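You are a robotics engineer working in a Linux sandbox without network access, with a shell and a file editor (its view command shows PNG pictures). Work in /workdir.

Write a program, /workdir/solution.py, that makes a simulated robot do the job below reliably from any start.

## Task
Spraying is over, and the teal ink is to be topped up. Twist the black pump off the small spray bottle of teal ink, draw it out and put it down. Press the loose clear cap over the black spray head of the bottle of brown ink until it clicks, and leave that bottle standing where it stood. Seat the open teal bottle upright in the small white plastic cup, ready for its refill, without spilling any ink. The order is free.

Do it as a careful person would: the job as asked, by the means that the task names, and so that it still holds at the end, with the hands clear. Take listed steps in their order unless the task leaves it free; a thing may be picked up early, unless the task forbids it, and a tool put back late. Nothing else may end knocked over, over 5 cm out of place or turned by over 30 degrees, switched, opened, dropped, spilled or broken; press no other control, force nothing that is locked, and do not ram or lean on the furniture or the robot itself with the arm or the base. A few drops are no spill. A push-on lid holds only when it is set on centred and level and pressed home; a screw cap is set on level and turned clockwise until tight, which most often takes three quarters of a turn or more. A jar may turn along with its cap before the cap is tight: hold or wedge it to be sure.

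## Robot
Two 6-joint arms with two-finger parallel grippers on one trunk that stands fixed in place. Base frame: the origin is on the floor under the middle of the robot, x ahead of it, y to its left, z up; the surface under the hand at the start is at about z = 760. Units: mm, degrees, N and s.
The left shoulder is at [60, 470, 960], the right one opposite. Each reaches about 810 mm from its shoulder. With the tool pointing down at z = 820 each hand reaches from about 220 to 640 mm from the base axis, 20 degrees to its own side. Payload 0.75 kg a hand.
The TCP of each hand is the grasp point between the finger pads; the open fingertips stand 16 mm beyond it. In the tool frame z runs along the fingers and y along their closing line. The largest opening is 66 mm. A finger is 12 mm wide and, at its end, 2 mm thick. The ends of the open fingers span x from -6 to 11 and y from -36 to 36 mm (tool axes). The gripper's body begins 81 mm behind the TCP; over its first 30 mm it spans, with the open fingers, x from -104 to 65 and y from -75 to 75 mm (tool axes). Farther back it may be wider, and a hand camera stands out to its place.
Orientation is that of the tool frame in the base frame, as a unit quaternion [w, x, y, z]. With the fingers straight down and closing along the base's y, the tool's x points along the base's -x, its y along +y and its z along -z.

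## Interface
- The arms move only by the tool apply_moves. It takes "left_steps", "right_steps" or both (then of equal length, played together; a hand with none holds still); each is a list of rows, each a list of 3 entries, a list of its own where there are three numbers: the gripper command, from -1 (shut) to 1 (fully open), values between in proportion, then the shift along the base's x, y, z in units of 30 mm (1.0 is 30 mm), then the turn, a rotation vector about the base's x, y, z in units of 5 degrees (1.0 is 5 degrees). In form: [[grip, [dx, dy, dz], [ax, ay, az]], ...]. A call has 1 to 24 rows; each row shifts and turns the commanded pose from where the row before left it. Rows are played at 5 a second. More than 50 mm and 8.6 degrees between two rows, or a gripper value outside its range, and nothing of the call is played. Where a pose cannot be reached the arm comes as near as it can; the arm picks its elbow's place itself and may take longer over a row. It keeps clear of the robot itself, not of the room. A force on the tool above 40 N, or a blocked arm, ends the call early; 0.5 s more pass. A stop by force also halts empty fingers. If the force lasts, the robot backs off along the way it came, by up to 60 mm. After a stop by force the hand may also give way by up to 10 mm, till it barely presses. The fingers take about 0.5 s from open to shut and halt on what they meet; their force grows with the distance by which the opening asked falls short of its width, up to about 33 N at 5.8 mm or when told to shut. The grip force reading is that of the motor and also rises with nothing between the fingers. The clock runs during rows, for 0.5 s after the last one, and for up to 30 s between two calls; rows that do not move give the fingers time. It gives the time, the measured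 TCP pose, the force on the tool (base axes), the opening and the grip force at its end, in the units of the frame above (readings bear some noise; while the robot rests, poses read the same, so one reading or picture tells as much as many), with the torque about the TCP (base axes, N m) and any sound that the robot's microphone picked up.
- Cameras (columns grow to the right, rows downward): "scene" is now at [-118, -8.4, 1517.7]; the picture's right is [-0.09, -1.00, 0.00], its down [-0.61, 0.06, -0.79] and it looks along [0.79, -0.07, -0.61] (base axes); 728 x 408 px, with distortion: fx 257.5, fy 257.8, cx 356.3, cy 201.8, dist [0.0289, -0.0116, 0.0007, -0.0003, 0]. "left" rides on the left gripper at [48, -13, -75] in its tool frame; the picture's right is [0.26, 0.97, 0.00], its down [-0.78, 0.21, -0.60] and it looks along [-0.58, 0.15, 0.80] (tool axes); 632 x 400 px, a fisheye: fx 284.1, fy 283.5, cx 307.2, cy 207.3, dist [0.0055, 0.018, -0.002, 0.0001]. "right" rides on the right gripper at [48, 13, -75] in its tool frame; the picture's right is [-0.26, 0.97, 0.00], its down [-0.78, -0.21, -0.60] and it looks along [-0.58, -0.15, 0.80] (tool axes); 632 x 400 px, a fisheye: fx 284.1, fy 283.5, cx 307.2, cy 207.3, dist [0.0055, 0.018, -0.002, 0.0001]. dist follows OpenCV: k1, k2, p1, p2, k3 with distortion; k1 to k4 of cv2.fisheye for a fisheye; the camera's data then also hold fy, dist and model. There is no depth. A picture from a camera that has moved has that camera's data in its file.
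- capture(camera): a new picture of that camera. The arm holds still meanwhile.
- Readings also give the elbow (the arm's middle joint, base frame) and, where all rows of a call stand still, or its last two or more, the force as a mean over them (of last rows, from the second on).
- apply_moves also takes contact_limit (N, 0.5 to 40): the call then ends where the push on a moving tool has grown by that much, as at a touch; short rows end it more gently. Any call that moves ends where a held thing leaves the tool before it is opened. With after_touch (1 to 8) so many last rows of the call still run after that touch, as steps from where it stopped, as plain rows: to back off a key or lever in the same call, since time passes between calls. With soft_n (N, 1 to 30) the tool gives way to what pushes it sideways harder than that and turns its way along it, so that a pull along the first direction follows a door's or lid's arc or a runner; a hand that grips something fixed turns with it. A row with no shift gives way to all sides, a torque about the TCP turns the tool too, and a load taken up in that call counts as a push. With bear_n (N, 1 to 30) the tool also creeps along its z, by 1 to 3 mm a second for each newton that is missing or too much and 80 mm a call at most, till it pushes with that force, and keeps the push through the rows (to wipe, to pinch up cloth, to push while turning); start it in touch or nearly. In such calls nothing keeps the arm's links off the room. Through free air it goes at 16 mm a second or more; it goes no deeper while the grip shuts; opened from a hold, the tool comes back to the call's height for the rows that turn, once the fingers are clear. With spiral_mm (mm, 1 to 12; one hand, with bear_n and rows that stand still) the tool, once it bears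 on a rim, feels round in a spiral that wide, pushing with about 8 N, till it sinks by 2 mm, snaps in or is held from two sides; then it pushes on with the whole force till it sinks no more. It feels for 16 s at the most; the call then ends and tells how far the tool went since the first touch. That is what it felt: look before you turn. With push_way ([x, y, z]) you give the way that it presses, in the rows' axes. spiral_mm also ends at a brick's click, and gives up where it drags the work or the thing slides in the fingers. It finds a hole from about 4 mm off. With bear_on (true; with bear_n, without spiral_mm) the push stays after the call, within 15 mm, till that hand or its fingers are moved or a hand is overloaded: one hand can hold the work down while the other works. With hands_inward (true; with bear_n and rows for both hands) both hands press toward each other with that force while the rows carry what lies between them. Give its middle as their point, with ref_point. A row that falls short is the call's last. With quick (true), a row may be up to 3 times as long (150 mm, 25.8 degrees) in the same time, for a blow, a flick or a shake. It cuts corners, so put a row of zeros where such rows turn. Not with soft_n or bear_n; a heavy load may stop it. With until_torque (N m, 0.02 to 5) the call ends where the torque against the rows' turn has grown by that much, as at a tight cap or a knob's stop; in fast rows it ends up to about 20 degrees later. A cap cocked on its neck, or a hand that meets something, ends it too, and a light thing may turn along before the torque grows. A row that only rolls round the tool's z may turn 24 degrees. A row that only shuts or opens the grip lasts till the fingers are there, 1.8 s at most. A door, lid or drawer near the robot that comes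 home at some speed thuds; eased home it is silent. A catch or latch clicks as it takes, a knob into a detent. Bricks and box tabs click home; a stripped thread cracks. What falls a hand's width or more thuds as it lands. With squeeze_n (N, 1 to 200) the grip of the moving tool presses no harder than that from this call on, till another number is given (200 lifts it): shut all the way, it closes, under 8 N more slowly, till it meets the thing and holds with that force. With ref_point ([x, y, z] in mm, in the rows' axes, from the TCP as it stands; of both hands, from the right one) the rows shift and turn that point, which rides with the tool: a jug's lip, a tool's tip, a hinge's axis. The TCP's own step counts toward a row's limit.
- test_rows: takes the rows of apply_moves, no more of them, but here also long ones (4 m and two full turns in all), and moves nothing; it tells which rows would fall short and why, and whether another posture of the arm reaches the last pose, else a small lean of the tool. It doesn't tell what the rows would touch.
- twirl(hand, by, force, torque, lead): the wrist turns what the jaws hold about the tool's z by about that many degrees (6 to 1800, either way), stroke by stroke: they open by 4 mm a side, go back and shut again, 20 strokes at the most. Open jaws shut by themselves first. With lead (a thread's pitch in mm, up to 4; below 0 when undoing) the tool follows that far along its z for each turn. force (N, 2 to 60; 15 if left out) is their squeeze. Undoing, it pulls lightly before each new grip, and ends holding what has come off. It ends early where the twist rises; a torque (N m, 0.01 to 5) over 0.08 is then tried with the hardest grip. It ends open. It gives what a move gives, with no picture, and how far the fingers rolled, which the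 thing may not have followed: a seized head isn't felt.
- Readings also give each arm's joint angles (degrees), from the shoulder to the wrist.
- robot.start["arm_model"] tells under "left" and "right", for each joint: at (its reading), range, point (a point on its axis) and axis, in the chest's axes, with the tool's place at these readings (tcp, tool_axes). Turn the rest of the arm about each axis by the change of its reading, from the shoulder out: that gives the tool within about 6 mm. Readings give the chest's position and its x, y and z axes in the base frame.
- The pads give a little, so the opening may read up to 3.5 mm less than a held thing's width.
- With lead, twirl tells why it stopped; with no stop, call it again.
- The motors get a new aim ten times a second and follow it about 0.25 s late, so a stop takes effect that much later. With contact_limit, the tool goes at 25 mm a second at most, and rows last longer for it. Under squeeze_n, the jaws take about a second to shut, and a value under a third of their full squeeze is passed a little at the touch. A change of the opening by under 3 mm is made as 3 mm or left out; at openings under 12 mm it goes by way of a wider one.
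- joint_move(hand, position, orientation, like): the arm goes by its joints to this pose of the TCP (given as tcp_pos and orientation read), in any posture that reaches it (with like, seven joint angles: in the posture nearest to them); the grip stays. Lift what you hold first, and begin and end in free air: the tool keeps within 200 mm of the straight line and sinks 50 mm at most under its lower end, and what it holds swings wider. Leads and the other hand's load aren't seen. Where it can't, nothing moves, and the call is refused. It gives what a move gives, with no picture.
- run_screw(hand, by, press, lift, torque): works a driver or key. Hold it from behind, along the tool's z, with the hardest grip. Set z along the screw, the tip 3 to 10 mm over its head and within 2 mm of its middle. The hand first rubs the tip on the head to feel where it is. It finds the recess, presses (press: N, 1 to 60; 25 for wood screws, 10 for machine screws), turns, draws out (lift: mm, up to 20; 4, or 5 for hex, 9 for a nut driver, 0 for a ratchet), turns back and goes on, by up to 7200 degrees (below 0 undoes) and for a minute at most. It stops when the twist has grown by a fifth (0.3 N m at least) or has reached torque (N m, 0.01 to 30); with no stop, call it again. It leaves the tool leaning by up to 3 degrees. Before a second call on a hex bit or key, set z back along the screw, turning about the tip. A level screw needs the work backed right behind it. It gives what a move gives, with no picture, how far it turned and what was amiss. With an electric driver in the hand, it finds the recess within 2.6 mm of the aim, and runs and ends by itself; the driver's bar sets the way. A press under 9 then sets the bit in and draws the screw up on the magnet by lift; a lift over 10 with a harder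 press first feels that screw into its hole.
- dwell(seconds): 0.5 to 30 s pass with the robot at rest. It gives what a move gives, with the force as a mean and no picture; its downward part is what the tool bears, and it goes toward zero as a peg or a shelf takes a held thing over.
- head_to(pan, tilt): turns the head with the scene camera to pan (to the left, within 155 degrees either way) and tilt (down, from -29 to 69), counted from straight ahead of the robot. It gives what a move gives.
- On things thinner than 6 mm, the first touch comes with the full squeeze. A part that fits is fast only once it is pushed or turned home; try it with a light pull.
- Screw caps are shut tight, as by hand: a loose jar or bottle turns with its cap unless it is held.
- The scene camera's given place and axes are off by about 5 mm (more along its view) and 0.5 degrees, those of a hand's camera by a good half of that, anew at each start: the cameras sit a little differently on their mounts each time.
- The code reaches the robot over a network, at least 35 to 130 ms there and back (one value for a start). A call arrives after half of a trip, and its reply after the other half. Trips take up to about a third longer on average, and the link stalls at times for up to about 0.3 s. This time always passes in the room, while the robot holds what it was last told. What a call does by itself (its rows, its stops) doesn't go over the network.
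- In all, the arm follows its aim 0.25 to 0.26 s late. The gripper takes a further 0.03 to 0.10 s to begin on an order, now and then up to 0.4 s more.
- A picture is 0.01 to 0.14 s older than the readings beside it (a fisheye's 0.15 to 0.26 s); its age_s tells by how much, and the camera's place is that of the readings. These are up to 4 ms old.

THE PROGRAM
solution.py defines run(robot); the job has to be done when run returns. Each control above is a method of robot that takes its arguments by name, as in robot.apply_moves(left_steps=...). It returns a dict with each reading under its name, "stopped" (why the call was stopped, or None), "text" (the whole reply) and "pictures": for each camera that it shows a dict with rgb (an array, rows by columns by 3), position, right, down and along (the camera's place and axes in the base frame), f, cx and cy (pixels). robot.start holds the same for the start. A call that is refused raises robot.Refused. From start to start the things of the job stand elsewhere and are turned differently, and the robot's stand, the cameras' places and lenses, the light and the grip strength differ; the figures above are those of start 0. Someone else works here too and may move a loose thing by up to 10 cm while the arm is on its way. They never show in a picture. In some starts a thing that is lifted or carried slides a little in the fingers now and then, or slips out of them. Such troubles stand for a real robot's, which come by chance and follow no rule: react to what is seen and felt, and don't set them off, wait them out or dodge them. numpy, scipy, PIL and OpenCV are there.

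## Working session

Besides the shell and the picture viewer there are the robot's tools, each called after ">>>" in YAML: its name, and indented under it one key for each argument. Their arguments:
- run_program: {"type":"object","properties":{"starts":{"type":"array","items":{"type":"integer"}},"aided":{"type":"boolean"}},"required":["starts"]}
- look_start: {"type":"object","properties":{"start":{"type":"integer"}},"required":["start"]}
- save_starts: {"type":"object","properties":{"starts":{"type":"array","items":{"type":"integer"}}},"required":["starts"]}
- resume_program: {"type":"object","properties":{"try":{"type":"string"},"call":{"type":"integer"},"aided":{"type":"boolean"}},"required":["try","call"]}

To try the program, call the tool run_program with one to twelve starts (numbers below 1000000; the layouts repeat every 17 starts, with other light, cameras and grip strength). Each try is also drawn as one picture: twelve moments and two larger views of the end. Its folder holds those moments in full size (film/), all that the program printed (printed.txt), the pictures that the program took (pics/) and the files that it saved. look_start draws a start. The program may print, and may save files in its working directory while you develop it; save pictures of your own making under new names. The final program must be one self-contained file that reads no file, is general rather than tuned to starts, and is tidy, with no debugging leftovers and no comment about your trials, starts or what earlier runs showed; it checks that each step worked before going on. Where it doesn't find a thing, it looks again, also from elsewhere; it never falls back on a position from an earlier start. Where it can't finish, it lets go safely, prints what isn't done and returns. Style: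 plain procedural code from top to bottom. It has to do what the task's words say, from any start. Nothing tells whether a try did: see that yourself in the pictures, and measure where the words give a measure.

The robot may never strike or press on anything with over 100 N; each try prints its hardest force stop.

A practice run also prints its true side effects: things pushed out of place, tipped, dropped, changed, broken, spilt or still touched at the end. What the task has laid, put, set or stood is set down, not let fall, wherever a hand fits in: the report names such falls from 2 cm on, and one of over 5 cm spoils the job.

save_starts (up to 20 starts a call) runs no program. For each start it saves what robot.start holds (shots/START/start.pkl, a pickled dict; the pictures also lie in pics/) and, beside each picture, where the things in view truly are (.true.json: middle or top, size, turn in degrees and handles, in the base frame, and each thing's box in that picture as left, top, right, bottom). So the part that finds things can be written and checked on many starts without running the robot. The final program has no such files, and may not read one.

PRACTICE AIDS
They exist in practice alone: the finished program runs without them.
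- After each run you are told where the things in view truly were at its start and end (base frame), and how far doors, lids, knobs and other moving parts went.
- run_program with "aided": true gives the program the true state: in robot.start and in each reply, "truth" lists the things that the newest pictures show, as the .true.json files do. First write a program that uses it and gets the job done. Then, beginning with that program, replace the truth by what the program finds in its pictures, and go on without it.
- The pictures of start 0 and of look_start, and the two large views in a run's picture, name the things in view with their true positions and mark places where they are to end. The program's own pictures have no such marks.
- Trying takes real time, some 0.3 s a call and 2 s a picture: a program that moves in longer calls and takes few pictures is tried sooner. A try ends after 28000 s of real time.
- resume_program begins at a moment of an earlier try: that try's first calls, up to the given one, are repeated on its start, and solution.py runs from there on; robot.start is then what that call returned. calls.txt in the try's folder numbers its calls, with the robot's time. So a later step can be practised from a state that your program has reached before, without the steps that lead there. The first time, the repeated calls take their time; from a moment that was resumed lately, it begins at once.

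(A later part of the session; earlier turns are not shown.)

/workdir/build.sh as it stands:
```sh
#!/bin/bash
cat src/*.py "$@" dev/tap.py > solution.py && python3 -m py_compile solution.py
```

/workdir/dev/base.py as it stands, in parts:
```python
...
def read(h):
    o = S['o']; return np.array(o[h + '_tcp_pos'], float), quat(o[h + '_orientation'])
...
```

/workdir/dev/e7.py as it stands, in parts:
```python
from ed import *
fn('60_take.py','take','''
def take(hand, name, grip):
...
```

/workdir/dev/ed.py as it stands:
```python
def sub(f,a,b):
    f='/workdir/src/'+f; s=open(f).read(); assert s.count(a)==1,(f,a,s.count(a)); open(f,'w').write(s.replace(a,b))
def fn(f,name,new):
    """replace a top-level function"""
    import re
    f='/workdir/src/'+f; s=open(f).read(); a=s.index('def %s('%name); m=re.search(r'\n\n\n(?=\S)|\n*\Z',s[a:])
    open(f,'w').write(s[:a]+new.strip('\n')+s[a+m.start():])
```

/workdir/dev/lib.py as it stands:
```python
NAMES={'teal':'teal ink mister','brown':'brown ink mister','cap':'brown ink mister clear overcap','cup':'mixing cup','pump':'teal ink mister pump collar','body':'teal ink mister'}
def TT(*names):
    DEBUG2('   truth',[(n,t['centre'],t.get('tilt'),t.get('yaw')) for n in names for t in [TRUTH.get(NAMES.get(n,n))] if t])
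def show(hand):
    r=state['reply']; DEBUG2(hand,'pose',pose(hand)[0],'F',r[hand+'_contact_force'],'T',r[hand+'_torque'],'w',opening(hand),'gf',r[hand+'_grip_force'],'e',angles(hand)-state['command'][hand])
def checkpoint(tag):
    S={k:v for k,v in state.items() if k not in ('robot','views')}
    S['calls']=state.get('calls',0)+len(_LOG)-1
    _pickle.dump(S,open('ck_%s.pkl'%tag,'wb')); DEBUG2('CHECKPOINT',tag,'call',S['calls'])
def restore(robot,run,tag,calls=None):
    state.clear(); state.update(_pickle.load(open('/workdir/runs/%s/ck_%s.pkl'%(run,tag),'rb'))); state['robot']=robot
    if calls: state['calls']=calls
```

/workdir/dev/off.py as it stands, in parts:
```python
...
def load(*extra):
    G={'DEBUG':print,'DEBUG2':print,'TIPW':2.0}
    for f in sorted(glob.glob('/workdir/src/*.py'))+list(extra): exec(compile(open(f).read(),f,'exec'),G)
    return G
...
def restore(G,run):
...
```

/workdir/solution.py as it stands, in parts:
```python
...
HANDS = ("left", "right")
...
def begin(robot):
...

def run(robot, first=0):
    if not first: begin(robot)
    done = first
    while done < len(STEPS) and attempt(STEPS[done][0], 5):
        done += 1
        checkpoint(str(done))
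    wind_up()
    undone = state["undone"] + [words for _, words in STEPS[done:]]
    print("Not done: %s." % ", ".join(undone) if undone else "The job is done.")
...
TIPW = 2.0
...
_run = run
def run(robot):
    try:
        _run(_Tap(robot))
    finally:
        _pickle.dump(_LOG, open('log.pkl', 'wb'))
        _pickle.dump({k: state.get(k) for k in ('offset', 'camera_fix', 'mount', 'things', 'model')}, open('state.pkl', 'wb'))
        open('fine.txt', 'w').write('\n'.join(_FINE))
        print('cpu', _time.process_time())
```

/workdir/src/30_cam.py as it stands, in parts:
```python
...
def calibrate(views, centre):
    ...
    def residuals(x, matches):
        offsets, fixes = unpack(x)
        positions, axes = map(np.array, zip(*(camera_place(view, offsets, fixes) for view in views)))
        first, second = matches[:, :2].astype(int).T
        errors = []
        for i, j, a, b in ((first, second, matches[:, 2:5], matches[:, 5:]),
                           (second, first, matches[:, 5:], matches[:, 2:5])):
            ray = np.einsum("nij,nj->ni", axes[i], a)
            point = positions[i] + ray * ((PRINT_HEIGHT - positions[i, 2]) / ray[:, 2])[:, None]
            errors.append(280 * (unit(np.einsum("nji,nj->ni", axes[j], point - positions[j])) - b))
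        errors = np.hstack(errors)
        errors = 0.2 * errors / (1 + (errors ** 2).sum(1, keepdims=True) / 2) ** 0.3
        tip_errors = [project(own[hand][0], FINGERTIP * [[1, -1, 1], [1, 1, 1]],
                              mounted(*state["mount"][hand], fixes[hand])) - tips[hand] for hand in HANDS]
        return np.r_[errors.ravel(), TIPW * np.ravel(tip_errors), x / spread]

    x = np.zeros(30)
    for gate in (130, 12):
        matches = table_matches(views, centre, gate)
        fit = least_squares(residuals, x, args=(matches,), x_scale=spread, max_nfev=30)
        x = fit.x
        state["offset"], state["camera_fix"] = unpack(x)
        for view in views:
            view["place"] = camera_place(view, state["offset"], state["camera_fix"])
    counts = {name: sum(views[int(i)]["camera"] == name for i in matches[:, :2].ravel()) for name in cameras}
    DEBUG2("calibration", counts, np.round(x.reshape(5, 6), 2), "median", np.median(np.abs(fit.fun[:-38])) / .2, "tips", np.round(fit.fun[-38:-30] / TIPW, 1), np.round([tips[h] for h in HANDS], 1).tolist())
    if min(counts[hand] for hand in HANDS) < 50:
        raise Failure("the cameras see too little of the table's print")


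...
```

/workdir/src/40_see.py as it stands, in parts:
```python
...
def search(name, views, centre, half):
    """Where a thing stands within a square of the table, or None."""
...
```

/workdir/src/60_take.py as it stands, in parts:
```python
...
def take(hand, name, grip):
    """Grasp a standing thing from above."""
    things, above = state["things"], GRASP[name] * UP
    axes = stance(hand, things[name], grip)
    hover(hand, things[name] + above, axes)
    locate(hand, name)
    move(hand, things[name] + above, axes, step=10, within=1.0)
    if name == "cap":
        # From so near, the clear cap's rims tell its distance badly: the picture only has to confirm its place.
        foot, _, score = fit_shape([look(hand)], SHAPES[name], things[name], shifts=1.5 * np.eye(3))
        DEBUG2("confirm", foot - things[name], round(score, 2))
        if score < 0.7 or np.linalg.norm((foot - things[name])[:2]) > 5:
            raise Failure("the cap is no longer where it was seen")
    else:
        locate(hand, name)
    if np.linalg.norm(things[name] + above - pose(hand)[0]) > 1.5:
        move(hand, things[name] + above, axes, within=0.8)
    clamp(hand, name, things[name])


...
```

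```bash
cd /workdir && ls runs | tail -7 && for r in runs/031*; do echo $r; grep -h "confirm\|TROUBLE" $r/fine.txt | cut -c1-120; grep -c creep $r/fine.txt; done; cd dev; python3 slips.py ../runs/029_start6 ../runs/031* ../runs/030_start10[0379] ../runs/030_start110 ../runs/026* 2>&1 | cut -c1-260
```

```text
030_start111
031_start100
031_start101
031_start102
031_start104
031_start106
031_start108
runs/031_start100
[100 #82] confirm [-0.10665996  0.08124059  0.66541361] 0.89
109
runs/031_start101
[105 #81] confirm [-0.33184598 -0.18336835 -0.02339093] 1.31
87
runs/031_start102
[97 #81] confirm [0.32555648 1.51037227 0.57177751] 1.4
72
runs/031_start104
[103 #81] confirm [-0.23197722  0.78499322  0.72406499] 1.45
119
runs/031_start106
[102 #83] confirm [-0.67737159  0.26178027  0.44775129] 1.2
108
runs/031_start108
[105 #87] confirm [ 0.84161671  0.81684398 -2.06078405] 1.1
129
/029_start6 ['#403 l mister d[-22. -47. 199.] w0 z11->178 t+3..8', '#403 l collar d[-25. -56. 210.] w0 z11->178 t+3..8']
31_start100 ['#313 l mister d[-5.  6.  2.] w25 z0->2 t+0..5', '#313 l collar d[-5.  5. -0.] w25 z0->2 t+0..5', '#313 r mister d[-0.  0. -5.] w26 z0->0 t+11..17', '#314 l mister d[-1. -4. -0.] w25 z2->3 t+5..7', '#314 l collar d[-2. -3. -0.] w25 z2->3 t+5..7', 
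31_start101 ['#266 l mister d[-11.  26.   2.] w26 z0->3 t+0..5', '#266 l collar d[-11.  25.   1.] w26 z0->3 t+0..5', '#266 r mister d[ 0.  0. -6.] w26 z0->1 t+12..18', '#267 l mister d[ -7. -10.   0.] w26 z3->4 t+5..8', '#267 l collar d[ -7. -11.   0.] w26 z3-
31_start102 ['#284 l mister d[-6. 12.  1.] w26 z0->2 t+0..5', '#284 l collar d[-6. 12.  0.] w26 z0->2 t+0..5', '#284 r mister d[ 0. -0. -5.] w26 z1->1 t+11..17', '#285 l mister d[-3. -5.  1.] w26 z2->3 t+5..7', '#285 l collar d[-3. -5.  1.] w26 z2->3 t+5..7', 
31_start104 ['#297 l mister d[-17.   9.   1.] w26 z0->2 t+0..5', '#297 l collar d[-16.   8.   0.] w26 z0->2 t+0..5', '#297 r mister d[ 0.  0. -7.] w25 z0->1 t+12..17', '#298 l mister d[ 2. -8. -0.] w26 z2->3 t+5..8', '#298 l collar d[ 1. -8. -0.] w26 z2->3 t+5
31_start106 ['#297 l mister d[2. 6. 1.] w26 z0->3 t+0..5', '#297 l collar d[1. 8. 1.] w26 z0->3 t+0..5', '#297 r mister d[ 1. -0. -6.] w26 z0->1 t+12..17', '#314 l mister d[2. 4. 3.] w26 z0->3 t+0..5', '#314 l collar d[-1.  6.  1.] w26 z0->3 t+0..5', '#315 l c
31_start108 ['#355 l mister d[3. 1. 1.] w26 z0->2 t+0..5', '#370 l mister d[ 3. -1.  2.] w25 z0->3 t+0..6', '#372 l mister d[-1.  1.  6.] w25 z4->10 t+8..9', '#377 l mister d[-3.  3. 82.] w25 z11->92 t+12..16', '#394 l collar d[-11.   1.  -4.] w26 z-219->-246 
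30_start100 ['#473 l mister d[-4.  6.  1.] w26 z0->2 t+0..6', '#473 l collar d[-5.  5. -1.] w26 z0->2 t+0..6', '#473 r mister d[ 0.  1. -5.] w26 z0->1 t+13..18', '#474 l mister d[-1. -4.  0.] w26 z2->3 t+6..8', '#487 l mister d[-4.  5.  4.] w26 z0->4 t+0..6', 
30_start103 ['#89 l vercap d[-0.  4. -0.] w24 z11->134 t+4..68', '#336 l mister d[-8. -3.  1.] w26 z0->2 t+0..6', '#336 l collar d[-6. -3. -1.] w26 z0->2 t+0..6', '#336 r mister d[-0.  1. -5.] w26 z0->1 t+14..20', '#337 l mister d[ 3. -3.  0.] w26 z2->3 t+6..8
30_start107 ['#234 l mister d[12. -4.  1.] w26 z0->2 t+0..6', '#234 l collar d[12. -4. -1.] w26 z0->2 t+0..6', '#235 l mister d[-1.  5.  1.] w26 z2->3 t+6..8', '#235 l collar d[-1.  5.  1.] w26 z2->3 t+6..8', '#248 l mister d[12. -9.  3.] w26 z0->3 t+0..6', '#
30_start109 ['#301 l mister d[ 9. -0.  1.] w26 z0->2 t+0..6', '#301 l collar d[ 9. -0. -0.] w26 z0->2 t+0..6', '#301 r mister d[ 0. -0. -6.] w25 z0->1 t+13..19', '#302 l mister d[-1.  3.  1.] w26 z2->2 t+6..8', '#317 l mister d[ 7. -6.  2.] w26 z0->2 t+0..6', 
30_start110 ['#269 l mister d[ 0. 15.  1.] w25 z0->2 t+0..6', '#269 l collar d[-0. 15.  0.] w25 z0->2 t+0..6', '#269 r mister d[ 0. -0. -5.] w26 z-0->1 t+15..21', '#270 l mister d[-6. -3.  1.] w25 z2->3 t+6..8', '#270 l collar d[-5. -3. -0.] w25 z2->3 t+6..8',
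026_start11 ['#273 l mister d[-6.  1.  1.] w25 z0->3 t+0..5', '#273 l collar d[-5.  0.  1.] w25 z0->3 t+0..5', '#273 r mister d[ 1. -0. -7.] w26 z0->1 t+11..16', '#274 l mister d[ 2. -3.  1.] w25 z3->3 t+5..8', '#287 l mister d[-9. -3.  2.] w24 z0->3 t+0..5', 
/026_start2 ['#263 l mister d[-16.  10.   2.] w26 z0->3 t+0..5', '#263 l collar d[-15.   9.   0.] w26 z0->3 t+0..5', '#263 r mister d[-0.  0. -5.] w26 z0->1 t+10..16', '#264 l mister d[-0. -9.  0.] w26 z3->4 t+5..7', '#264 l collar d[ 0. -8.  0.] w26 z3->4 t+5
026_start39 ['#95 l vercap d[ 1. -3. -1.] w23 z12->134 t+3..6', '#255 l mister d[11. -6.  2.] w26 z0->2 t+0..5', '#255 l collar d[10. -5. -0.] w26 z0->2 t+0..5', '#255 r mister d[-0.  0. -5.] w24 z0->1 t+10..16', '#256 l mister d[2. 7. 1.] w26 z2->3 t+5..8', '
/026_start4 ['#308 l mister d[2. 6. 3.] w26 z0->3 t+0..6', '#308 l collar d[1. 8. 1.] w26 z0->3 t+0..6', '#308 r mister d[ 0.  1. -6.] w26 z0->0 t+10..16', '#321 l mister d[2. 3. 2.] w26 z0->3 t+0..5', '#321 l collar d[-1.  5. -0.] w26 z0->3 t+0..5', '#322 l c
/026_start8 ['#334 l mister d[ 2. 14.  2.] w26 z0->3 t+0..6', '#334 l collar d[ 1. 14. -0.] w26 z0->3 t+0..6', '#334 r mister d[-0. -0. -4.] w26 z-0->1 t+11..16', '#335 l mister d[-6. -2.  1.] w26 z3->3 t+6..8', '#335 l collar d[-6. -3. -0.] w26 z3->3 t+6..8',
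/026_start9 ['#289 l mister d[-1. 19.  2.] w25 z0->2 t+0..5', '#289 l collar d[-2. 18.  0.] w25 z0->2 t+0..5', '#289 r mister d[-0.  1. -4.] w26 z0->0 t+12..17', '#290 l mister d[-6. -5. -0.] w25 z2->3 t+5..7', '#290 l collar d[-7. -5. -0.] w25 z2->3 t+5..7', 
```

View /workdir/runs/031_start100/film.png

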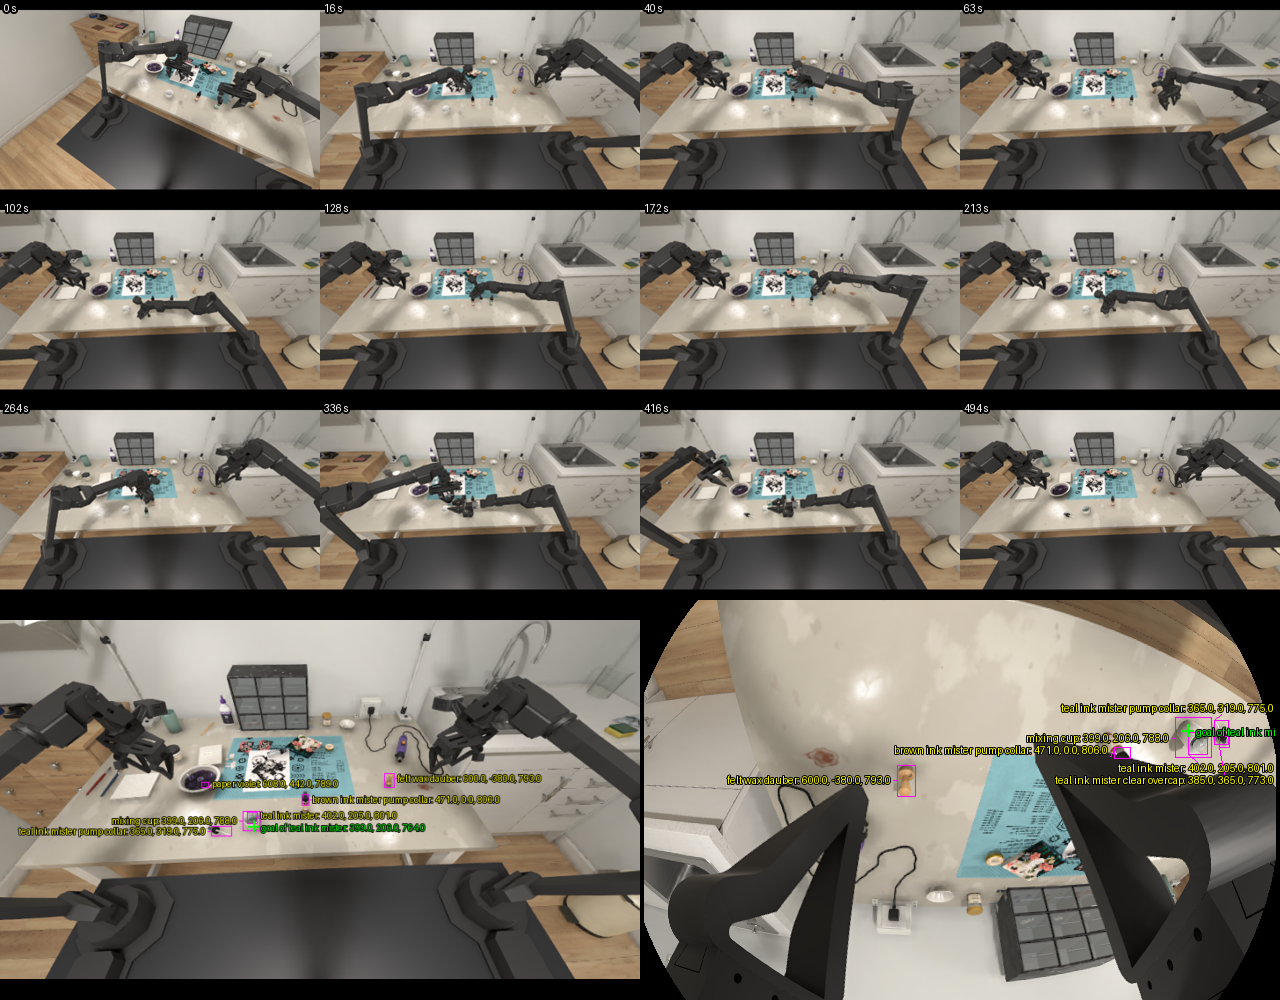

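```bash
cd /workdir && cat > dev/final.py <<'EOF'
# build the tidy solution.py: the sources without the development hooks
import ast, glob, re, sys
src=''.join(open(f).read() for f in sorted(glob.glob('/workdir/src/*.py')))
src=src.replace('''def run(robot, first=0):
    if not first: begin(robot)
    done = first
''','''def run(robot):
    begin(robot)
    done = 0
''')
lines=src.split('\n'); cuts=[]
for n in ast.walk(ast.parse(src)):
    if isinstance(n,ast.Expr) and isinstance(n.value,ast.Call) and getattr(n.value.func,'id','') in ('DEBUG','DEBUG2','TT','show','checkpoint'):
        assert n.lineno==n.end_lineno
        cuts.append((n.lineno-1,n.col_offset,n.end_col_offset))
for i,a,b in sorted(cuts,reverse=True):
    lines[i]=lines[i][:a]+'\0'+lines[i][b:]
out=[]
for l in lines:
    if '\0' in l:
        l=re.sub(r'; \0','',l); l=re.sub(r'\0; ','',l)
        if l.strip()=='\0': continue
        assert '\0' not in l,l
    out.append(l)
text='\n'.join(out).rstrip('\n')+'\n'
ast.parse(text)
open(sys.argv[1] if len(sys.argv)>1 else '/workdir/solution.py','w').write(text)
print(len(out),'lines; longest',max(map(len,out)))
EOF
cd dev && cat > e8.py <<'EOF'
from ed import *
sub('30_cam.py','TIPW * np.ravel(tip_errors)','2 * np.ravel(tip_errors)')
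sub('30_cam.py','''        fit = least_squares(residuals, x, args=(matches,), x_scale=spread, max_nfev=30)
        x = fit.x
''','''        x = least_squares(residuals, x, args=(matches,), x_scale=spread, max_nfev=30).x
''')
sub('30_cam.py',''', "median", np.median(np.abs(fit.fun[:-38])) / .2, "tips", np.round(fit.fun[-38:-30] / TIPW, 1), np.round([tips[h] for h in HANDS], 1).tolist())''',')')
sub('60_take.py','if score < 0.7 or np','if score < 0.55 or np')
EOF
python3 e8.py; cd .. && python3 dev/final.py /tmp/final.py && awk 'length > 120 {print FILENAME": "FNR": "length}' /tmp/final.py; python3 -m pyflakes /tmp/final.py 2>&1 | head; ls runs/029_start6; grep -i "side effects\|drop\|fell" -r runs/029_start6/*.txt | head -5 | cut -c1-300; tail -12 runs/029_start6/printed.txt | cut -c1-200
```

```text
1503 lines; longest 128
/tmp/final.py: 655: 125
/tmp/final.py: 678: 121
/tmp/final.py: 869: 124
/tmp/final.py: 971: 122
/tmp/final.py: 1078: 126
/tmp/final.py: 1175: 128
/tmp/final.py: 1197: 123
python3.13: No module named pyflakes
calls.txt
ck_1.pkl
ck_2.pkl
film
film.png
fine.txt
log.pkl
pics
printed.txt
solution.py
state.pkl
[300 #288]   TEXT apply_moves ['heard: snap']
[306 #294] INJECT teal [28.83 23.99  0.  ]
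[342 #327] found again teal [687.22 472.02 760.  ]
Trouble: the teal was not where it had been seen.
[421 #404]   TEXT apply_moves ['heard: thud', 'stopped in row 17 (left hand): the held thing left the tool; the commanded pose is now the measured one']
Trouble: the left hand was stopped: stopped in row 17 (left hand): the held thing left the tool; the commanded pose is now the measured one.
The teal has slipped out of the left hand.
Trouble: the teal is nowhere to be seen.
Trouble: the teal is nowhere to be seen.
Trouble: the teal is nowhere to be seen.
done 2 []
cpu 49.571941674
```

```bash
cd /workdir && ./build.sh dev/lib.py && cp solution.py dev/sol_032.py && free -m && du -sh runs && df -h . | tail -1
```

```text
               total        used        free      shared  buff/cache   available
Mem:            3984         357        2785          13        1073        3626
Swap:              0           0           0
5.2G	runs
/dev/vda        252G  7.2G   74G   9% /
```

>>> run_program:
  starts: [207,209,213,216,217,218]
  aided: true

```text
start 207: the program ran to its end; ended at 746 s after 683 calls; force stops 0; side effects: none; picture: runs/032_start207/film.png
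truly, at the start (base frame, mm): teal ink mister middle [520.0, -150.0, 797.0], turned -90.0 degrees; brown ink mister pump collar middle [520.0, 0.0, 806.0], turned -90.0 degrees; mixing cup top [473.0, 182.0, 764.0], turned -40.0 degrees; teal ink mister spray head middle [520.0, -150.0, 859.0], slid to -0.0 (shut 0.0, open 5.0); teal ink mister clear overcap middle [520.0, -150.0, 856.0], turned -90.0 degrees; teal ink mister pump collar middle [520.0, -150.0, 806.0], turned -90.0 degrees; brown ink mister spray head middle [520.0, 0.0, 859.0], slid to -0.0 (shut 0.0, open 5.0); brown ink mister clear overcap middle [430.0, 100.0, 775.0], turned -90.0 degrees; mixing cup middle [473.0, 182.0, 788.0], turned -40.0 degrees; brown ink mister middle [520.0, 0.0, 797.0], turned -90.0 degrees
truly, at the end (base frame, mm): teal ink mister middle [477.0, 179.0, 801.0], turned -26.0 degrees; brown ink mister pump collar middle [521.0, 1.0, 806.0], turned -90.0 degrees; mixing cup top [474.0, 181.0, 764.0], turned -40.0 degrees; teal ink mister pump collar middle [418.0, 294.0, 775.0], turned 143.0 degrees; teal ink mister clear overcap middle [440.0, 339.0, 773.0], turned 143.0 degrees; teal ink mister spray head middle [441.0, 341.0, 772.0], slid to -0.0 (shut 0.0, open 5.0); mixing cup middle [474.0, 181.0, 788.0], turned -40.0 degrees
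truly, parts that move: teal ink mister spray head slides from 0 (shut) to 5 (open) mm: -0 at the start, -0 to -0 on the way, -0 at the end; brown ink mister spray head slides from 0 (shut) to 5 (open) mm: -0 at the start, -0 to 0.5 on the way, -0 at the end
[152 #133] over [  1.62   1.78 106.54]
[165 #150] over [ 0.61  0.59 98.07]
Trouble: the cap has not clicked.
[372 #363] over [  1.42   0.78 106.77]
[396 #392] over [-0.2  -1.14 98.88]
[431 #431]   TEXT apply_moves ['heard: snap']
[740 #679] seated [ 0.83 -0.82  4.  ] 0.9692908999427247
The job is done.
cpu 42.933313474

start 209: the program ran to its end; ended at 433 s after 378 calls; force stops 0; side effects: none; picture: runs/032_start209/film.png
truly, at the start (base frame, mm): teal ink mister middle [474.0, 262.0, 797.0], turned -45.0 degrees; brown ink mister pump collar middle [368.0, 368.0, 806.0], turned -45.0 degrees; mixing cup top [330.0, 431.0, 764.0], turned 85.0 degrees; brown ink mister spray head middle [368.0, 368.0, 859.0], slid to -0.0 (shut 0.0, open 5.0); brown ink mister middle [368.0, 368.0, 797.0], turned -45.0 degrees; mixing cup middle [330.0, 431.0, 788.0], turned 85.0 degrees; brown ink mister clear overcap middle [233.0, 375.0, 775.0], turned -45.0 degrees; teal ink mister clear overcap middle [474.0, 262.0, 856.0], turned -45.0 degrees; teal ink mister pump collar middle [474.0, 262.0, 806.0], turned -45.0 degrees; filigree diamond ornament middle [423.0, 639.0, 763.0], turned -45.0 degrees; keyhole ornament middle [412.0, 674.0, 763.0], turned -45.0 degrees; scroll ornament middle [465.0, 666.0, 763.0], turned -45.0 degrees; paint-stained paper sheet middle [427.0, 682.0, 762.0], its own corners [[249.0, 645.0, 761.0], [403.0, 502.0, 761.0], [595.0, 717.0, 778.0], [451.0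, 862.0, 765.0]], 100% lying open; acanthus leaf ornament middle [395.0, 710.0, 764.0], turned -45.0 degrees; silicone craft mat middle [519.0, 647.0, 760.0], turned -45.0 degrees
truly, at the end (base frame, mm): teal ink mister middle [332.0, 432.0, 801.0], turned -18.0 degrees; brown ink mister pump collar middle [368.0, 368.0, 806.0], turned -45.0 degrees; mixing cup top [330.0, 431.0, 764.0], turned 85.0 degrees; brown ink mister spray head middle [368.0, 368.0, 859.0], slid to -0.0 (shut 0.0, open 5.0); brown ink mister clear overcap middle [368.0, 368.0, 856.0], turned -35.0 degrees; mixing cup middle [330.0, 431.0, 788.0], turned 85.0 degrees; brown ink mister middle [368.0, 368.0, 797.0], turned -45.0 degrees; filigree diamond ornament middle [423.0, 639.0, 763.0], turned -45.0 degrees; keyhole ornament middle [412.0, 674.0, 763.0], turned -45.0 degrees; paint-stained paper sheet middle [427.0, 682.0, 762.0], its own corners [[249.0, 645.0, 761.0], [403.0, 502.0, 761.0], [595.0, 717.0, 778.0], [451.0, 862.0, 765.0]], 100% lying open; scroll ornament middle [465.0, 666.0, 763.0], turned -45.0 degrees; acanthus leaf ornament middle [395.0, 710.0, 764.0], turned -45.0 degrees; silicone craft mat middle [519.0, 647.0, 760.0], turned -45.0 degrees; clock dial ornament middle [458.0, 709.0, 763.0], turned -45.0 degrees; water mister middle [519.0, 736.0, 776.0], turned 68.0 degrees
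truly, parts that move: brown ink mister spray head slides from 0 (shut) to 5 (open) mm: -0 at the start, -0 to -0 on the way, -0 at the end; teal ink mister spray head slides from 0 (shut) to 5 (open) mm: -0 at the start, -0 to -0 on the way, -0 at the end; heat tool switch slides from 0 (shut) to 8 (open) mm: 0 at the start, 0 to 0 on the way, 0 at the end
[137 #126] over [-0.41  0.7  99.17]
[172 #165]   TEXT apply_moves ['heard: snap']
[428 #374] seated [-1.96 -0.26  4.  ] 1.0919214200493113
The job is done.
cpu 27.404721176

start 213: the program ran to its end; ended at 480 s after 388 calls; force stops 0; side effects: none; picture: runs/032_start213/film.png
truly, at the start (base frame, mm): teal ink mister middle [470.0, -150.0, 797.0], turned -90.0 degrees; brown ink mister pump collar middle [470.0, 0.0, 806.0], turned -90.0 degrees; mixing cup top [449.0, 177.0, 764.0], turned -34.0 degrees; teal ink mister spray head middle [470.0, -150.0, 859.0], slid to -0.0 (shut 0.0, open 5.0); teal ink mister clear overcap middle [470.0, -150.0, 856.0], turned -90.0 degrees; teal ink mister pump collar middle [470.0, -150.0, 806.0], turned -90.0 degrees; brown ink mister spray head middle [470.0, 0.0, 859.0], slid to -0.0 (shut 0.0, open 5.0); brown ink mister clear overcap middle [380.0, 100.0, 775.0], turned -90.0 degrees; mixing cup middle [449.0, 177.0, 788.0], turned -34.0 degrees; brown ink mister middle [470.0, 0.0, 797.0], turned -90.0 degrees
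truly, at the end (base frame, mm): teal ink mister middle [451.0, 176.0, 801.0], turned -27.0 degrees; brown ink mister pump collar middle [470.0, 0.0, 806.0], turned -90.0 degrees; mixing cup top [449.0, 177.0, 764.0], turned -34.0 degrees; teal ink mister pump collar middle [373.0, 280.0, 775.0], turned 144.0 degrees; teal ink mister clear overcap middle [400.0, 322.0, 773.0], turned 144.0 degrees; teal ink mister spray head middle [401.0, 324.0, 773.0], slid to -0.0 (shut 0.0, open 5.0); mixing cup middle [449.0, 177.0, 788.0], turned -34.0 degrees; felt wax dauber middle [600.0, -380.0, 793.0], turned -90.0 degrees; paper violet middle [608.0, 442.0, 789.0], turned -90.0 degrees
truly, parts that move: teal ink mister spray head slides from 0 (shut) to 5 (open) mm: -0 at the start, -0 to -0 on the way, -0 at the end; brown ink mister spray head slides from 0 (shut) to 5 (open) mm: -0 at the start, -0 to -0 on the way, -0 at the end
[142 #117] over [-0.37  0.71 97.24]
[161 #135]   TEXT apply_moves ['heard: snap']
[474 #384] seated [ 3.02 -1.07  4.  ] 1.1405346271858439
The job is done.
cpu 37.413053336

start 216: the program ran to its end; ended at 538 s after 458 calls; force stops 0; side effects: none; picture: runs/032_start216/film.png
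truly, at the start (base frame, mm): teal ink mister middle [420.0, -150.0, 797.0], turned -90.0 degrees; brown ink mister pump collar middle [420.0, 0.0, 806.0], turned -90.0 degrees; mixing cup top [417.0, 58.0, 764.0], turned 179.0 degrees; teal ink mister spray head middle [420.0, -150.0, 859.0], slid to -0.0 (shut 0.0, open 5.0); teal ink mister clear overcap middle [420.0, -150.0, 856.0], turned -90.0 degrees; teal ink mister pump collar middle [420.0, -150.0, 806.0], turned -90.0 degrees; brown ink mister spray head middle [420.0, 0.0, 859.0], slid to -0.0 (shut 0.0, open 5.0); brown ink mister clear overcap middle [330.0, 100.0, 775.0], turned -90.0 degrees; mixing cup middle [417.0, 58.0, 788.0], turned 179.0 degrees; brown ink mister middle [420.0, 0.0, 797.0], turned -90.0 degrees; felt wax dauber middle [550.0, -380.0, 793.0], turned -90.0 degrees; filigree diamond ornament middle [651.0, 153.0, 763.0], turned -90.0 degrees; keyhole ornament middle [668.0, 185.0, 763.0], turned -90.0 degrees
truly, at the end (base frame, mm): teal ink mister middle [421.0, 55.0, 801.0], turned -36.0 degrees; brown ink mister pump collar middle [420.0, 0.0, 806.0], turned -90.0 degrees; mixing cup top [419.0, 56.0, 764.0], turned 179.0 degrees; teal ink mister spray head middle [354.0, 288.0, 773.0], slid to -0.0 (shut 0.0, open 5.0); teal ink mister clear overcap middle [353.0, 286.0, 773.0], turned 131.0 degrees; teal ink mister pump collar middle [324.0, 246.0, 775.0], turned 131.0 degrees; felt wax dauber middle [550.0, -380.0, 793.0], turned -90.0 degrees; paper violet middle [558.0, 442.0, 789.0], turned -90.0 degrees; paper violet middle [556.0, 498.0, 789.0], turned -90.0 degrees; brown ink mister spray head middle [420.0, 0.0, 859.0], slid to -0.0 (shut 0.0, open 5.0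); brown ink mister clear overcap middle [420.0, 0.0, 856.0], turned -89.0 degrees
truly, parts that move: teal ink mister spray head slides from 0 (shut) to 5 (open) mm: -0 at the start, -0 to -0 on the way, -0 at the end; brown ink mister spray head slides from 0 (shut) to 5 (open) mm: -0 at the start, -0 to -0 on the way, -0 at the end
[147 #122] over [ 0.    0.38 95.15]
[220 #206]   TEXT apply_moves ['heard: snap']
[531 #452] seated [-1.24  0.41  4.  ] 1.1248183867647181
The job is done.
cpu 39.665545637

start 217: the program ran to its end; ended at 526 s after 461 calls; force stops 0; side effects: none; picture: runs/032_start217/film.png
truly, at the start (base frame, mm): teal ink mister middle [420.0, -100.0, 797.0], turned -90.0 degrees; brown ink mister pump collar middle [420.0, 50.0, 806.0], turned -90.0 degrees; mixing cup top [404.0, 138.0, 764.0], turned 127.0 degrees; teal ink mister spray head middle [420.0, -100.0, 859.0], slid to -0.0 (shut 0.0, open 5.0); teal ink mister clear overcap middle [420.0, -100.0, 856.0], turned -90.0 degrees; teal ink mister pump collar middle [420.0, -100.0, 806.0], turned -90.0 degrees; brown ink mister spray head middle [420.0, 50.0, 859.0], slid to -0.0 (shut 0.0, open 5.0); brown ink mister middle [420.0, 50.0, 797.0], turned -90.0 degrees; brown ink mister clear overcap middle [330.0, 150.0, 775.0], turned -90.0 degrees; mixing cup middle [404.0, 138.0, 788.0], turned 127.0 degrees; felt wax dauber middle [550.0, -330.0, 793.0], turned -90.0 degrees
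truly, at the end (base frame, mm): teal ink mister middle [404.0, 137.0, 801.0], turned -16.0 degrees; brown ink mister pump collar middle [420.0, 50.0, 806.0], turned -90.0 degrees; mixing cup top [402.0, 140.0, 764.0], turned 127.0 degrees; teal ink mister spray head middle [358.0, 299.0, 773.0], slid to -0.0 (shut 0.0, open 5.0); teal ink mister clear overcap middle [356.0, 296.0, 773.0], turned 132.0 degrees; teal ink mister pump collar middle [328.0, 255.0, 775.0], turned 132.0 degrees; mixing cup middle [402.0, 140.0, 788.0], turned 127.0 degrees; brown ink mister spray head middle [420.0, 50.0, 859.0], slid to -0.0 (shut 0.0, open 5.0); brown ink mister clear overcap middle [420.0, 50.0, 856.0], turned -90.0 degrees; felt wax dauber middle [550.0, -330.0, 793.0], turned -90.0 degrees; paper violet middle [558.0, 492.0, 789.0], turned -90.0 degrees; paper violet middle [556.0, 548.0, 789.0], turned -90.0 degrees
truly, parts that move: teal ink mister spray head slides from 0 (shut) to 5 (open) mm: -0 at the start, -0 to -0 on the way, -0 at the end; brown ink mister spray head slides from 0 (shut) to 5 (open) mm: -0 at the start, -0 to -0 on the way, -0 at the end
[148 #131] over [ 0.64 -0.7  97.29]
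[173 #157]   TEXT apply_moves ['heard: snap']
[520 #457] seated [ 3.01 -3.42  4.  ] 0.9703460163814522
The job is done.
cpu 37.362394962

start 218: the program ran to its end; ended at 495 s after 413 calls; force stops 0; side effects: none; picture: runs/032_start218/film.png
truly, at the start (base frame, mm): teal ink mister middle [470.0, -100.0, 797.0], turned -90.0 degrees; brown ink mister pump collar middle [470.0, 50.0, 806.0], turned -90.0 degrees; mixing cup top [483.0, 129.0, 764.0], turned 82.0 degrees; teal ink mister spray head middle [470.0, -100.0, 859.0], slid to -0.0 (shut 0.0, open 5.0); teal ink mister clear overcap middle [470.0, -100.0, 856.0], turned -90.0 degrees; teal ink mister pump collar middle [470.0, -100.0, 806.0], turned -90.0 degrees; brown ink mister spray head middle [470.0, 50.0, 859.0], slid to -0.0 (shut 0.0, open 5.0); brown ink mister clear overcap middle [380.0, 150.0, 775.0], turned -90.0 degrees; brown ink mister middle [470.0, 50.0, 797.0], turned -90.0 degrees; mixing cup middle [483.0, 129.0, 788.0], turned 82.0 degrees; felt wax dauber middle [600.0, -330.0, 793.0], turned -90.0 degrees
truly, at the end (base frame, mm): teal ink mister middle [487.0, 127.0, 801.0], turned -24.0 degrees; brown ink mister pump collar middle [471.0, 50.0, 806.0], turned -90.0 degrees; mixing cup top [484.0, 128.0, 764.0], turned 83.0 degrees; teal ink mister spray head middle [399.0, 271.0, 773.0], slid to -0.0 (shut 0.0, open 5.0); teal ink mister clear overcap middle [397.0, 269.0, 773.0], turned 139.0 degrees; teal ink mister pump collar middle [367.0, 230.0, 775.0], turned 139.0 degrees; mixing cup middle [484.0, 128.0, 788.0], turned 83.0 degrees; felt wax dauber middle [600.0, -330.0, 793.0], turned -90.0 degrees
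truly, parts that move: teal ink mister spray head slides from 0 (shut) to 5 (open) mm: -0 at the start, -0 to -0 on the way, -0 at the end; brown ink mister spray head slides from 0 (shut) to 5 (open) mm: -0 at the start, -0 to -0 on the way, -0 at the end
[140 #118] over [ 0.62 -0.34 99.09]
[166 #145]   TEXT apply_moves ['heard: snap']
[487 #407] seated [0.33 0.06 4.  ] 1.0386698418689144
The job is done.
cpu 39.437718822
```

```bash
cd /workdir && grep -n "plan\|confirm\|aim\|over\|set \|press\|TROUBLE\|truth.*cap" runs/032_start207/fine.txt | cut -c1-210 | sed -n 1,48p; sed -n '/#12[0-9]\]\|#13[0-3]\]/p' runs/032_start207/fine.txt | grep creep | cut -c1-100
```

```text
11:[90 #71] plan 31.09840274941983 [40, 0] right
14:[97 #77]    truth [('cap', [430.0, 100.0, 775.0], 0, -90.0)]
19:[106 #83] confirm [ 0.65284005  1.13186522 -1.04064493] 1.04
23:[111 #88]    truth [('cap', [430.0, 99.0, 786.0], 0, -90.0)]
26:[117 #92]    truth [('cap', [429.0, 98.0, 909.0], 0, -90.0)]
29:[122 #96]    truth [('cap', [523.0, 0.0, 909.0], 0, -101.0)]
34:[125 #100]    truth [('cap', [522.0, 0.0, 899.0], 3, -101.0)]
35:[125 #100] aim [ 0.85609705  0.65106741 -1.22853531] [-0.5011008  -0.51332981  0.        ]
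44:[131 #107]    truth [('cap', [523.0, 2.0, 891.0], 3, -101.0)]
45:[131 #107] aim [ 0.8464262   0.45768815 -1.20377126] [-0.36112055 -0.37050165  0.        ]
72:[152 #133]    truth [('cap', [523.0, 3.0, 880.0], 3, -101.0)]
73:[152 #133] over [  1.62   1.78 106.54]
74:[152 #133]    truth [('cap', [523.0, 3.0, 880.0], 3, -101.0), ('brown', [520.0, 0.0, 797.0], 1, -90.0)]
79:[155 #137]    truth [('cap', [521.0, 1.0, 896.0], 2, -101.0)]
80:[155 #137] aim [ 0.93  0.66 -1.32] [-0.54 -0.55  0.  ]
86:[158 #141]    truth [('cap', [521.0, 0.0, 888.0], 3, -101.0)]
87:[158 #141] aim [ 1.19  0.76 -1.28] [-0.7  -0.72  0.  ]
97:[165 #150]    truth [('cap', [521.0, 1.0, 871.0], 2, -101.0)]
98:[165 #150] over [ 0.61  0.59 98.07]
99:[165 #150]    truth [('cap', [521.0, 1.0, 871.0], 2, -101.0), ('brown', [520.0, 0.0, 797.0], 0, -90.0)]
107:[170 #156] set [ 1.66  1.17 90.59] [-0.02 -0.03  1.  ]
108:[170 #156]    truth [('cap', [522.0, 1.0, 864.0], 2, -100.0), ('brown', [520.0, 0.0, 797.0], 1, -90.0)]
110:[177 #163]    truth [('cap', [521.0, 1.0, 864.0], 0, -101.0), ('brown', [520.0, 0.0, 797.0], 0, -90.0)]
116:[186 #171] press 8 [ 0.4  -0.35  2.39] [-12.6, -16.7, 8.1]
117:[187 #172] press 13 [1.46 0.65 2.55] [-12.4, -13.7, 13.8]
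118:[188 #173] press 18 [1.51 0.68 2.3 ] [-0.6, -0.8, 22.1]
119:[189 #174] press 23 [1.75 0.65 2.31] [8.4, 8.7, 29.4]
120:[190 #175] press 28 [2.15 0.48 2.27] [-3.6, -6.1, 31.2]
121:[191 #176] press 32 [2.03 0.83 2.28] [-11.8, -14.1, 31.5]
123:[195 #180] TROUBLE the cap has not clicked
124:[195 #180]    truth [('teal', [520.0, -150.0, 797.0], 0, -90.0), ('brown', [521.0, 1.0, 797.0], 0, -90.0), ('cap', [522.0, 0.0, 864.0], 0, -107.0), ('cup', [473.0, 182.0, 788.0], 0, -40.0), ('pump', [520.0,
136:[223 #201]    truth [('cap', [520.0, -2.0, 911.0], 3, -99.0)]
139:[228 #205]    truth [('cap', [434.0, 61.0, 911.0], 3, -90.0)]
216:[295 #284]    truth [('cap', [433.0, 64.0, 776.0], 0, -84.0)]
218:[302 #289] plan 28.04194441017701 [35, 0] right
221:[309 #295]    truth [('cap', [433.0, 64.0, 776.0], 0, -84.0)]
230:[320 #305] confirm [ 0.97  0.25 -0.59] 1.01
234:[326 #310]    truth [('cap', [433.0, 63.0, 786.0], 0, -85.0)]
237:[332 #314]    truth [('cap', [432.0, 61.0, 908.0], 1, -85.0)]
240:[337 #318]    truth [('cap', [521.0, 2.0, 908.0], 1, -94.0)]
245:[339 #322]    truth [('cap', [522.0, 0.0, 900.0], 2, -95.0)]
246:[339 #322] aim [ 0.51  0.28 -0.73] [-0.75 -0.76  0.  ]
252:[343 #326]    truth [('cap', [521.0, 0.0, 890.0], 2, -94.0)]
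253:[343 #326] aim [ 0.77  0.57 -1.42] [-0.49 -0.5   0.  ]
291:[372 #363]    truth [('cap', [522.0, 2.0, 880.0], 2, -95.0)]
292:[372 #363] over [  1.42   0.78 106.77]
293:[372 #363]    truth [('cap', [522.0, 2.0, 880.0], 2, -95.0), ('brown', [521.0, 1.0, 797.0], 0, -90.0)]
298:[375 #367]    truth [('cap', [521.0, 0.0, 897.0], 2, -94.0)]
[142 #120]    creep [ 1.  -0.2 -9.5] lead -0.78 free -0.15 model -0.30 2.3
[142 #121]    creep [ 0.2  0.2 -9.6] lead -0.78 free -0.15 model -0.30 0.4
[143 #122]    creep [-1.1 -0.7 -8.3] lead -0.38 free -0.15 model -0.30 3.7
[144 #123]    creep [-1.1 -0.8 -8. ] lead -0.75 free -0.15 model -0.30 2.8
[145 #124]    creep [-0.7 -0.4 -7.4] lead -0.77 free -0.15 model -0.30 1.6
[146 #125]    creep [-0.8 -0.4 -7.5] lead -0.15 free -0.15 model -0.30 5.7
[146 #126]    creep [-0.9 -0.6 -7.4] lead -0.73 free -0.15 model -0.30 2.4
[147 #127]    creep [-0.9 -0.6 -7.4] lead -0.72 free -0.15 model -0.30 5.5
[148 #128]    creep [-0.9 -0.5 -7.3] lead -0.73 free -0.15 model -0.30 5.7
[149 #129]    creep [ 0.2  0.6 -6.8] lead -0.73 free -0.15 model -0.30 1.6
[150 #130]    creep [-0.3  0.1 -7.4] lead -0.14 free -0.15 model -0.30 4.6
[150 #131]    creep [-1.6 -1.5 -7.6] lead 0.11 free -0.15 model -0.30 7.0
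```

```bash
cd /workdir && cat > dev/cr.py <<'EOF'
import re,sys,numpy as np
A=[]
for r in sys.argv[1:]:
    try: L=open(r+'/fine.txt').read().split('\n')
    except Exception: continue
    on=False; prev=None; rows=[]; errs=[]
    for k,l in enumerate(L):
        m=re.search(r'plan \S+ \[(-?\d+), (-?\d+)\] (\w+)',l)
        if m: tilt,sw,h=int(m[1]),int(m[2]),m[3]
        m=re.search(r'locate brown \[([^\]]*)\]',l)
        if m: b=np.array(m[1].split(),float)
        if '] aim ' in l:
            on=True; prev=None; s=np.array([60,470 if h=='left' else -470]); a=np.arctan2(*(b[:2]-s)[::-1])+np.radians(sw); way=np.array([np.cos(a),np.sin(a)])
        m=re.search(r'creep \[([^\]]*)\]',l)
        if m and on:
            v=np.array(m[1].split(),float)
            if prev is not None and v[2]-prev[2]>0.5: rows.append((-v[:2]@way,-v[:2]@[-way[1],way[0]],v[2]-prev[2]))
            prev=v
        m=re.search(r'\] over \[([^\]]*)\]',l)
        if m:
            on=False; o=np.array(m[1].split(),float)
            t=re.search(r"'cap', \[([^\]]*)\], (\d+).*'brown', \[([^\]]*)\]",L[k+1])
            if t:
                c=np.array(t[1].split(','),float); bb=np.array(t[3].split(','),float)
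                errs.append(np.round([(c[:2]-bb[:2]-o[:2])@way+15.5*np.radians(int(t[2])),(c[:2]-bb[:2]-o[:2])@[-way[1],way[0]],o[2]],1).tolist())
    if rows:
        rows=np.array(rows); A+=list(rows); print(r[5:],h[0],tilt,len(rows),'out %.1f sd %.1f side %.1f sd %.1f step %.1f'%(rows[:,0].mean(),rows[:,0].std(),rows[:,1].mean(),rows[:,1].std(),rows[:,2].mean()),errs)
A=np.array(A); print(A.mean(0),A.std(0))
EOF
python3 dev/cr.py runs/031* runs/032* runs/030*
```

```text
031_start100 r 35 7 out 0.6 sd 0.3 side 0.2 sd 0.2 step 2.2 [[1.5, -0.1, 99.4]]
031_start101 l 15 6 out -0.1 sd 0.7 side -0.2 sd 0.5 step 2.6 [[-0.2, -0.3, 99.1]]
031_start102 l 15 7 out 0.1 sd 0.5 side -0.1 sd 0.2 step 2.3 [[0.0, 0.4, 98.5]]
031_start104 l 15 10 out 0.3 sd 0.9 side -0.1 sd 0.5 step 1.7 [[-0.3, -0.3, 98.7]]
031_start106 l 15 11 out 0.4 sd 0.7 side -0.3 sd 0.4 step 1.4 [[-0.2, -0.5, 99.0]]
031_start108 l 5 7 out 0.4 sd 0.6 side -0.2 sd 0.4 step 2.3 [[0.6, 0.4, 98.6]]
032_start207 r 35 30 out 0.1 sd 0.9 side -0.1 sd 0.5 step 2.1 [[2.6, -0.1, 106.5], [1.1, 0.0, 98.1], [0.4, 0.5, 106.8], [0.8, -0.0, 98.9]]
032_start209 l 0 11 out 0.1 sd 0.7 side 0.2 sd 0.3 step 1.4 [[-0.3, 0.3, 99.2]]
032_start213 l 25 6 out -0.1 sd 0.7 side 0.1 sd 0.5 step 2.7 [[-0.4, -0.1, 97.2]]
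032_start216 l 20 10 out 0.1 sd 0.7 side -0.1 sd 0.2 step 2.1 [[0.1, 0.4, 95.2]]
032_start217 l 5 7 out 0.4 sd 0.4 side -0.2 sd 0.4 step 2.5 [[-0.6, 0.3, 97.3]]
032_start218 l 15 6 out 0.2 sd 0.9 side -0.1 sd 0.3 step 2.4 [[0.6, 0.5, 99.1]]
030_start100 r 25 27 out 0.2 sd 0.8 side 0.1 sd 0.5 step 2.0 [[-5.4, -0.7, 102.6], [-4.8, -0.5, 102.6], [-3.5, -1.0, 102.6], [-2.3, 0.4, 96.7]]
030_start103 l 15 10 out 0.6 sd 0.7 side -0.1 sd 0.3 step 1.6 [[0.3, 0.5, 98.4]]
030_start107 l 0 10 out -0.2 sd 0.4 side 0.2 sd 0.2 step 1.5 [[-0.1, 0.2, 98.8]]
030_start108 l 5 24 out 0.5 sd 0.8 side 0.0 sd 0.4 step 1.5 [[-0.4, 0.5, 103.8], [-0.7, 0.7, 101.9], [-0.0, 0.4, 98.9]]
030_start109 l 20 15 out 0.4 sd 0.9 side -0.1 sd 0.4 step 1.4 [[-0.5, 0.9, 96.2]]
030_start110 l 15 6 out 0.0 sd 0.8 side -0.0 sd 0.6 step 2.7 [[-0.1, 0.5, 98.2]]
[ 0.23622411 -0.03005926  1.93047619] [0.7761263  0.42930587 1.19746747]
```

```bash
cd /workdir/dev && cat rv.py | head -20; cat > ly0.py <<'EOF'
from off import *
G=load(); L,views,truth=restore(G,'/workdir/runs/029_start6')
for v in views:
    if 390<v['i']<470: 
        t=v['truth']; print(v['i'],v['camera'],v['place'][0].round(),[ (t[n]['centre'],t[n].get('tilt')) for n in ('teal ink mister','teal ink mister spray head') if n in t])
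print(G['state']['model']['left']['range'].tolist())
for i in range(398,406): print(i,L[i][0],L[i][2].get('left_tcp_pos'),L[i][2].get('left_grip_width'),L[i][2].get('left_grip_force'))
EOF
python3 ly0.py; sed -n '400,408p' ../runs/029_start6/calls.txt | cut -c1-150
```

```text
from off import *
import cv2
G=load(); ims=[]
for spec in sys.argv[1:]:
    r,ii=spec.split(':'); L,views,truth=restore(G,'/workdir/runs/'+r)
    for i in ii.split(','):
        v=min(views,key=lambda v:abs(v['i']-int(i))); im=(255*(np.asarray(v['picture']['rgb'])/255)**.7).astype(np.uint8)[...,::-1].copy()
        im=cv2.resize(im,(632,400)); cv2.putText(im,'%s %d %s'%(r,v['i'],v['camera']),(5,20),0,.6,(0,255,255),1); ims.append(im)
c=min(3,len(ims)); ims+=[ims[0]*0]*(-len(ims)%c)
cv2.imwrite('/workdir/pics/o.png',np.vstack([np.hstack(ims[i:i+c]) for i in range(0,len(ims),c)]))
392 left [525. 459. 919.] [([570.0, 470.0, 797.0], 0), ([570.0, 470.0, 859.0], None)]
402 left [524. 458. 928.] [([571.0, 471.0, 808.0], 0), ([570.0, 471.0, 870.0], None)]
411 left [527. 459. 978.] [([593.0, 424.0, 775.0], 91), ([615.0, 366.0, 774.0], None)]
417 left [ 507.  457. 1030.] [([593.0, 424.0, 775.0], 91), ([615.0, 366.0, 774.0], None)]
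421 left [ 446.  527. 1031.] [([593.0, 424.0, 775.0], 91), ([615.0, 366.0, 774.0], None)]
425 left [ 448.  388. 1030.] [([593.0, 424.0, 775.0], 91), ([615.0, 366.0, 774.0], None)]
429 left [ 507.  392. 1029.] [([593.0, 424.0, 775.0], 91), ([615.0, 366.0, 774.0], None)]
433 left [ 507.  523. 1031.] [([593.0, 424.0, 775.0], 91), ([615.0, 366.0, 774.0], None)]
437 left [ 514.  590. 1032.] [([593.0, 424.0, 775.0], 91), ([615.0, 366.0, 774.0], None)]
441 left [ 436.  642. 1031.] [([593.0, 424.0, 775.0], 91), ([615.0, 366.0, 774.0], None)]
445 left [ 476.  505. 1029.] [([593.0, 424.0, 775.0], 91), ([615.0, 366.0, 774.0], None)]
449 left [ 512.  524. 1031.] [([593.0, 424.0, 775.0], 91), ([615.0, 366.0, 774.0], None)]
453 left [ 477.  645. 1031.] [([593.0, 424.0, 775.0], 91), ([615.0, 366.0, 774.0], None)]
457 left [ 506.  323. 1031.] [([593.0, 424.0, 775.0], 91), ([615.0, 366.0, 774.0], None)]
461 left [ 470.  408. 1033.] [([593.0, 424.0, 775.0], 91), ([615.0, 366.0, 774.0], None)]
465 left [ 429.  274. 1031.] [([593.0, 424.0, 775.0], 91), ([615.0, 366.0, 774.0], None)]
469 left [ 468.  272. 1031.] [([593.0, 424.0, 775.0], 91), ([615.0, 366.0, 774.0], None)]
[[-175.0, 175.0], [-104.0, 70.0], [2.0, 178.0], [-175.0, 175.0], [-105.0, 126.0], [-175.0, 175.0]]
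398 apply_moves [570.4, 470.0, 842.5] 25.9 21.6
399 apply_moves [570.4, 470.4, 853.7] 25.9 22.4
400 apply_moves [570.7, 470.6, 853.7] 25.9 22.9
401 dwell [570.6, 470.7, 853.7] 25.9 22.5
402 capture None None None
403 apply_moves [572.3, 470.4, 1020.4] 0.0 21.9
404 joint_move [269.7, 657.9, 1121.1] 0.0 22.6
405 joint_move [269.2, 657.8, 1120.8] 0.0 22.2
400 420.2 s apply_moves
401 421.4 s dwell
402 421.4 s capture
403 426.3 s apply_moves
404 428.1 s joint_move
405 428.9 s joint_move
406 431.1 s apply_moves
407 433.0 s joint_move
408 434.2 s apply_moves
```

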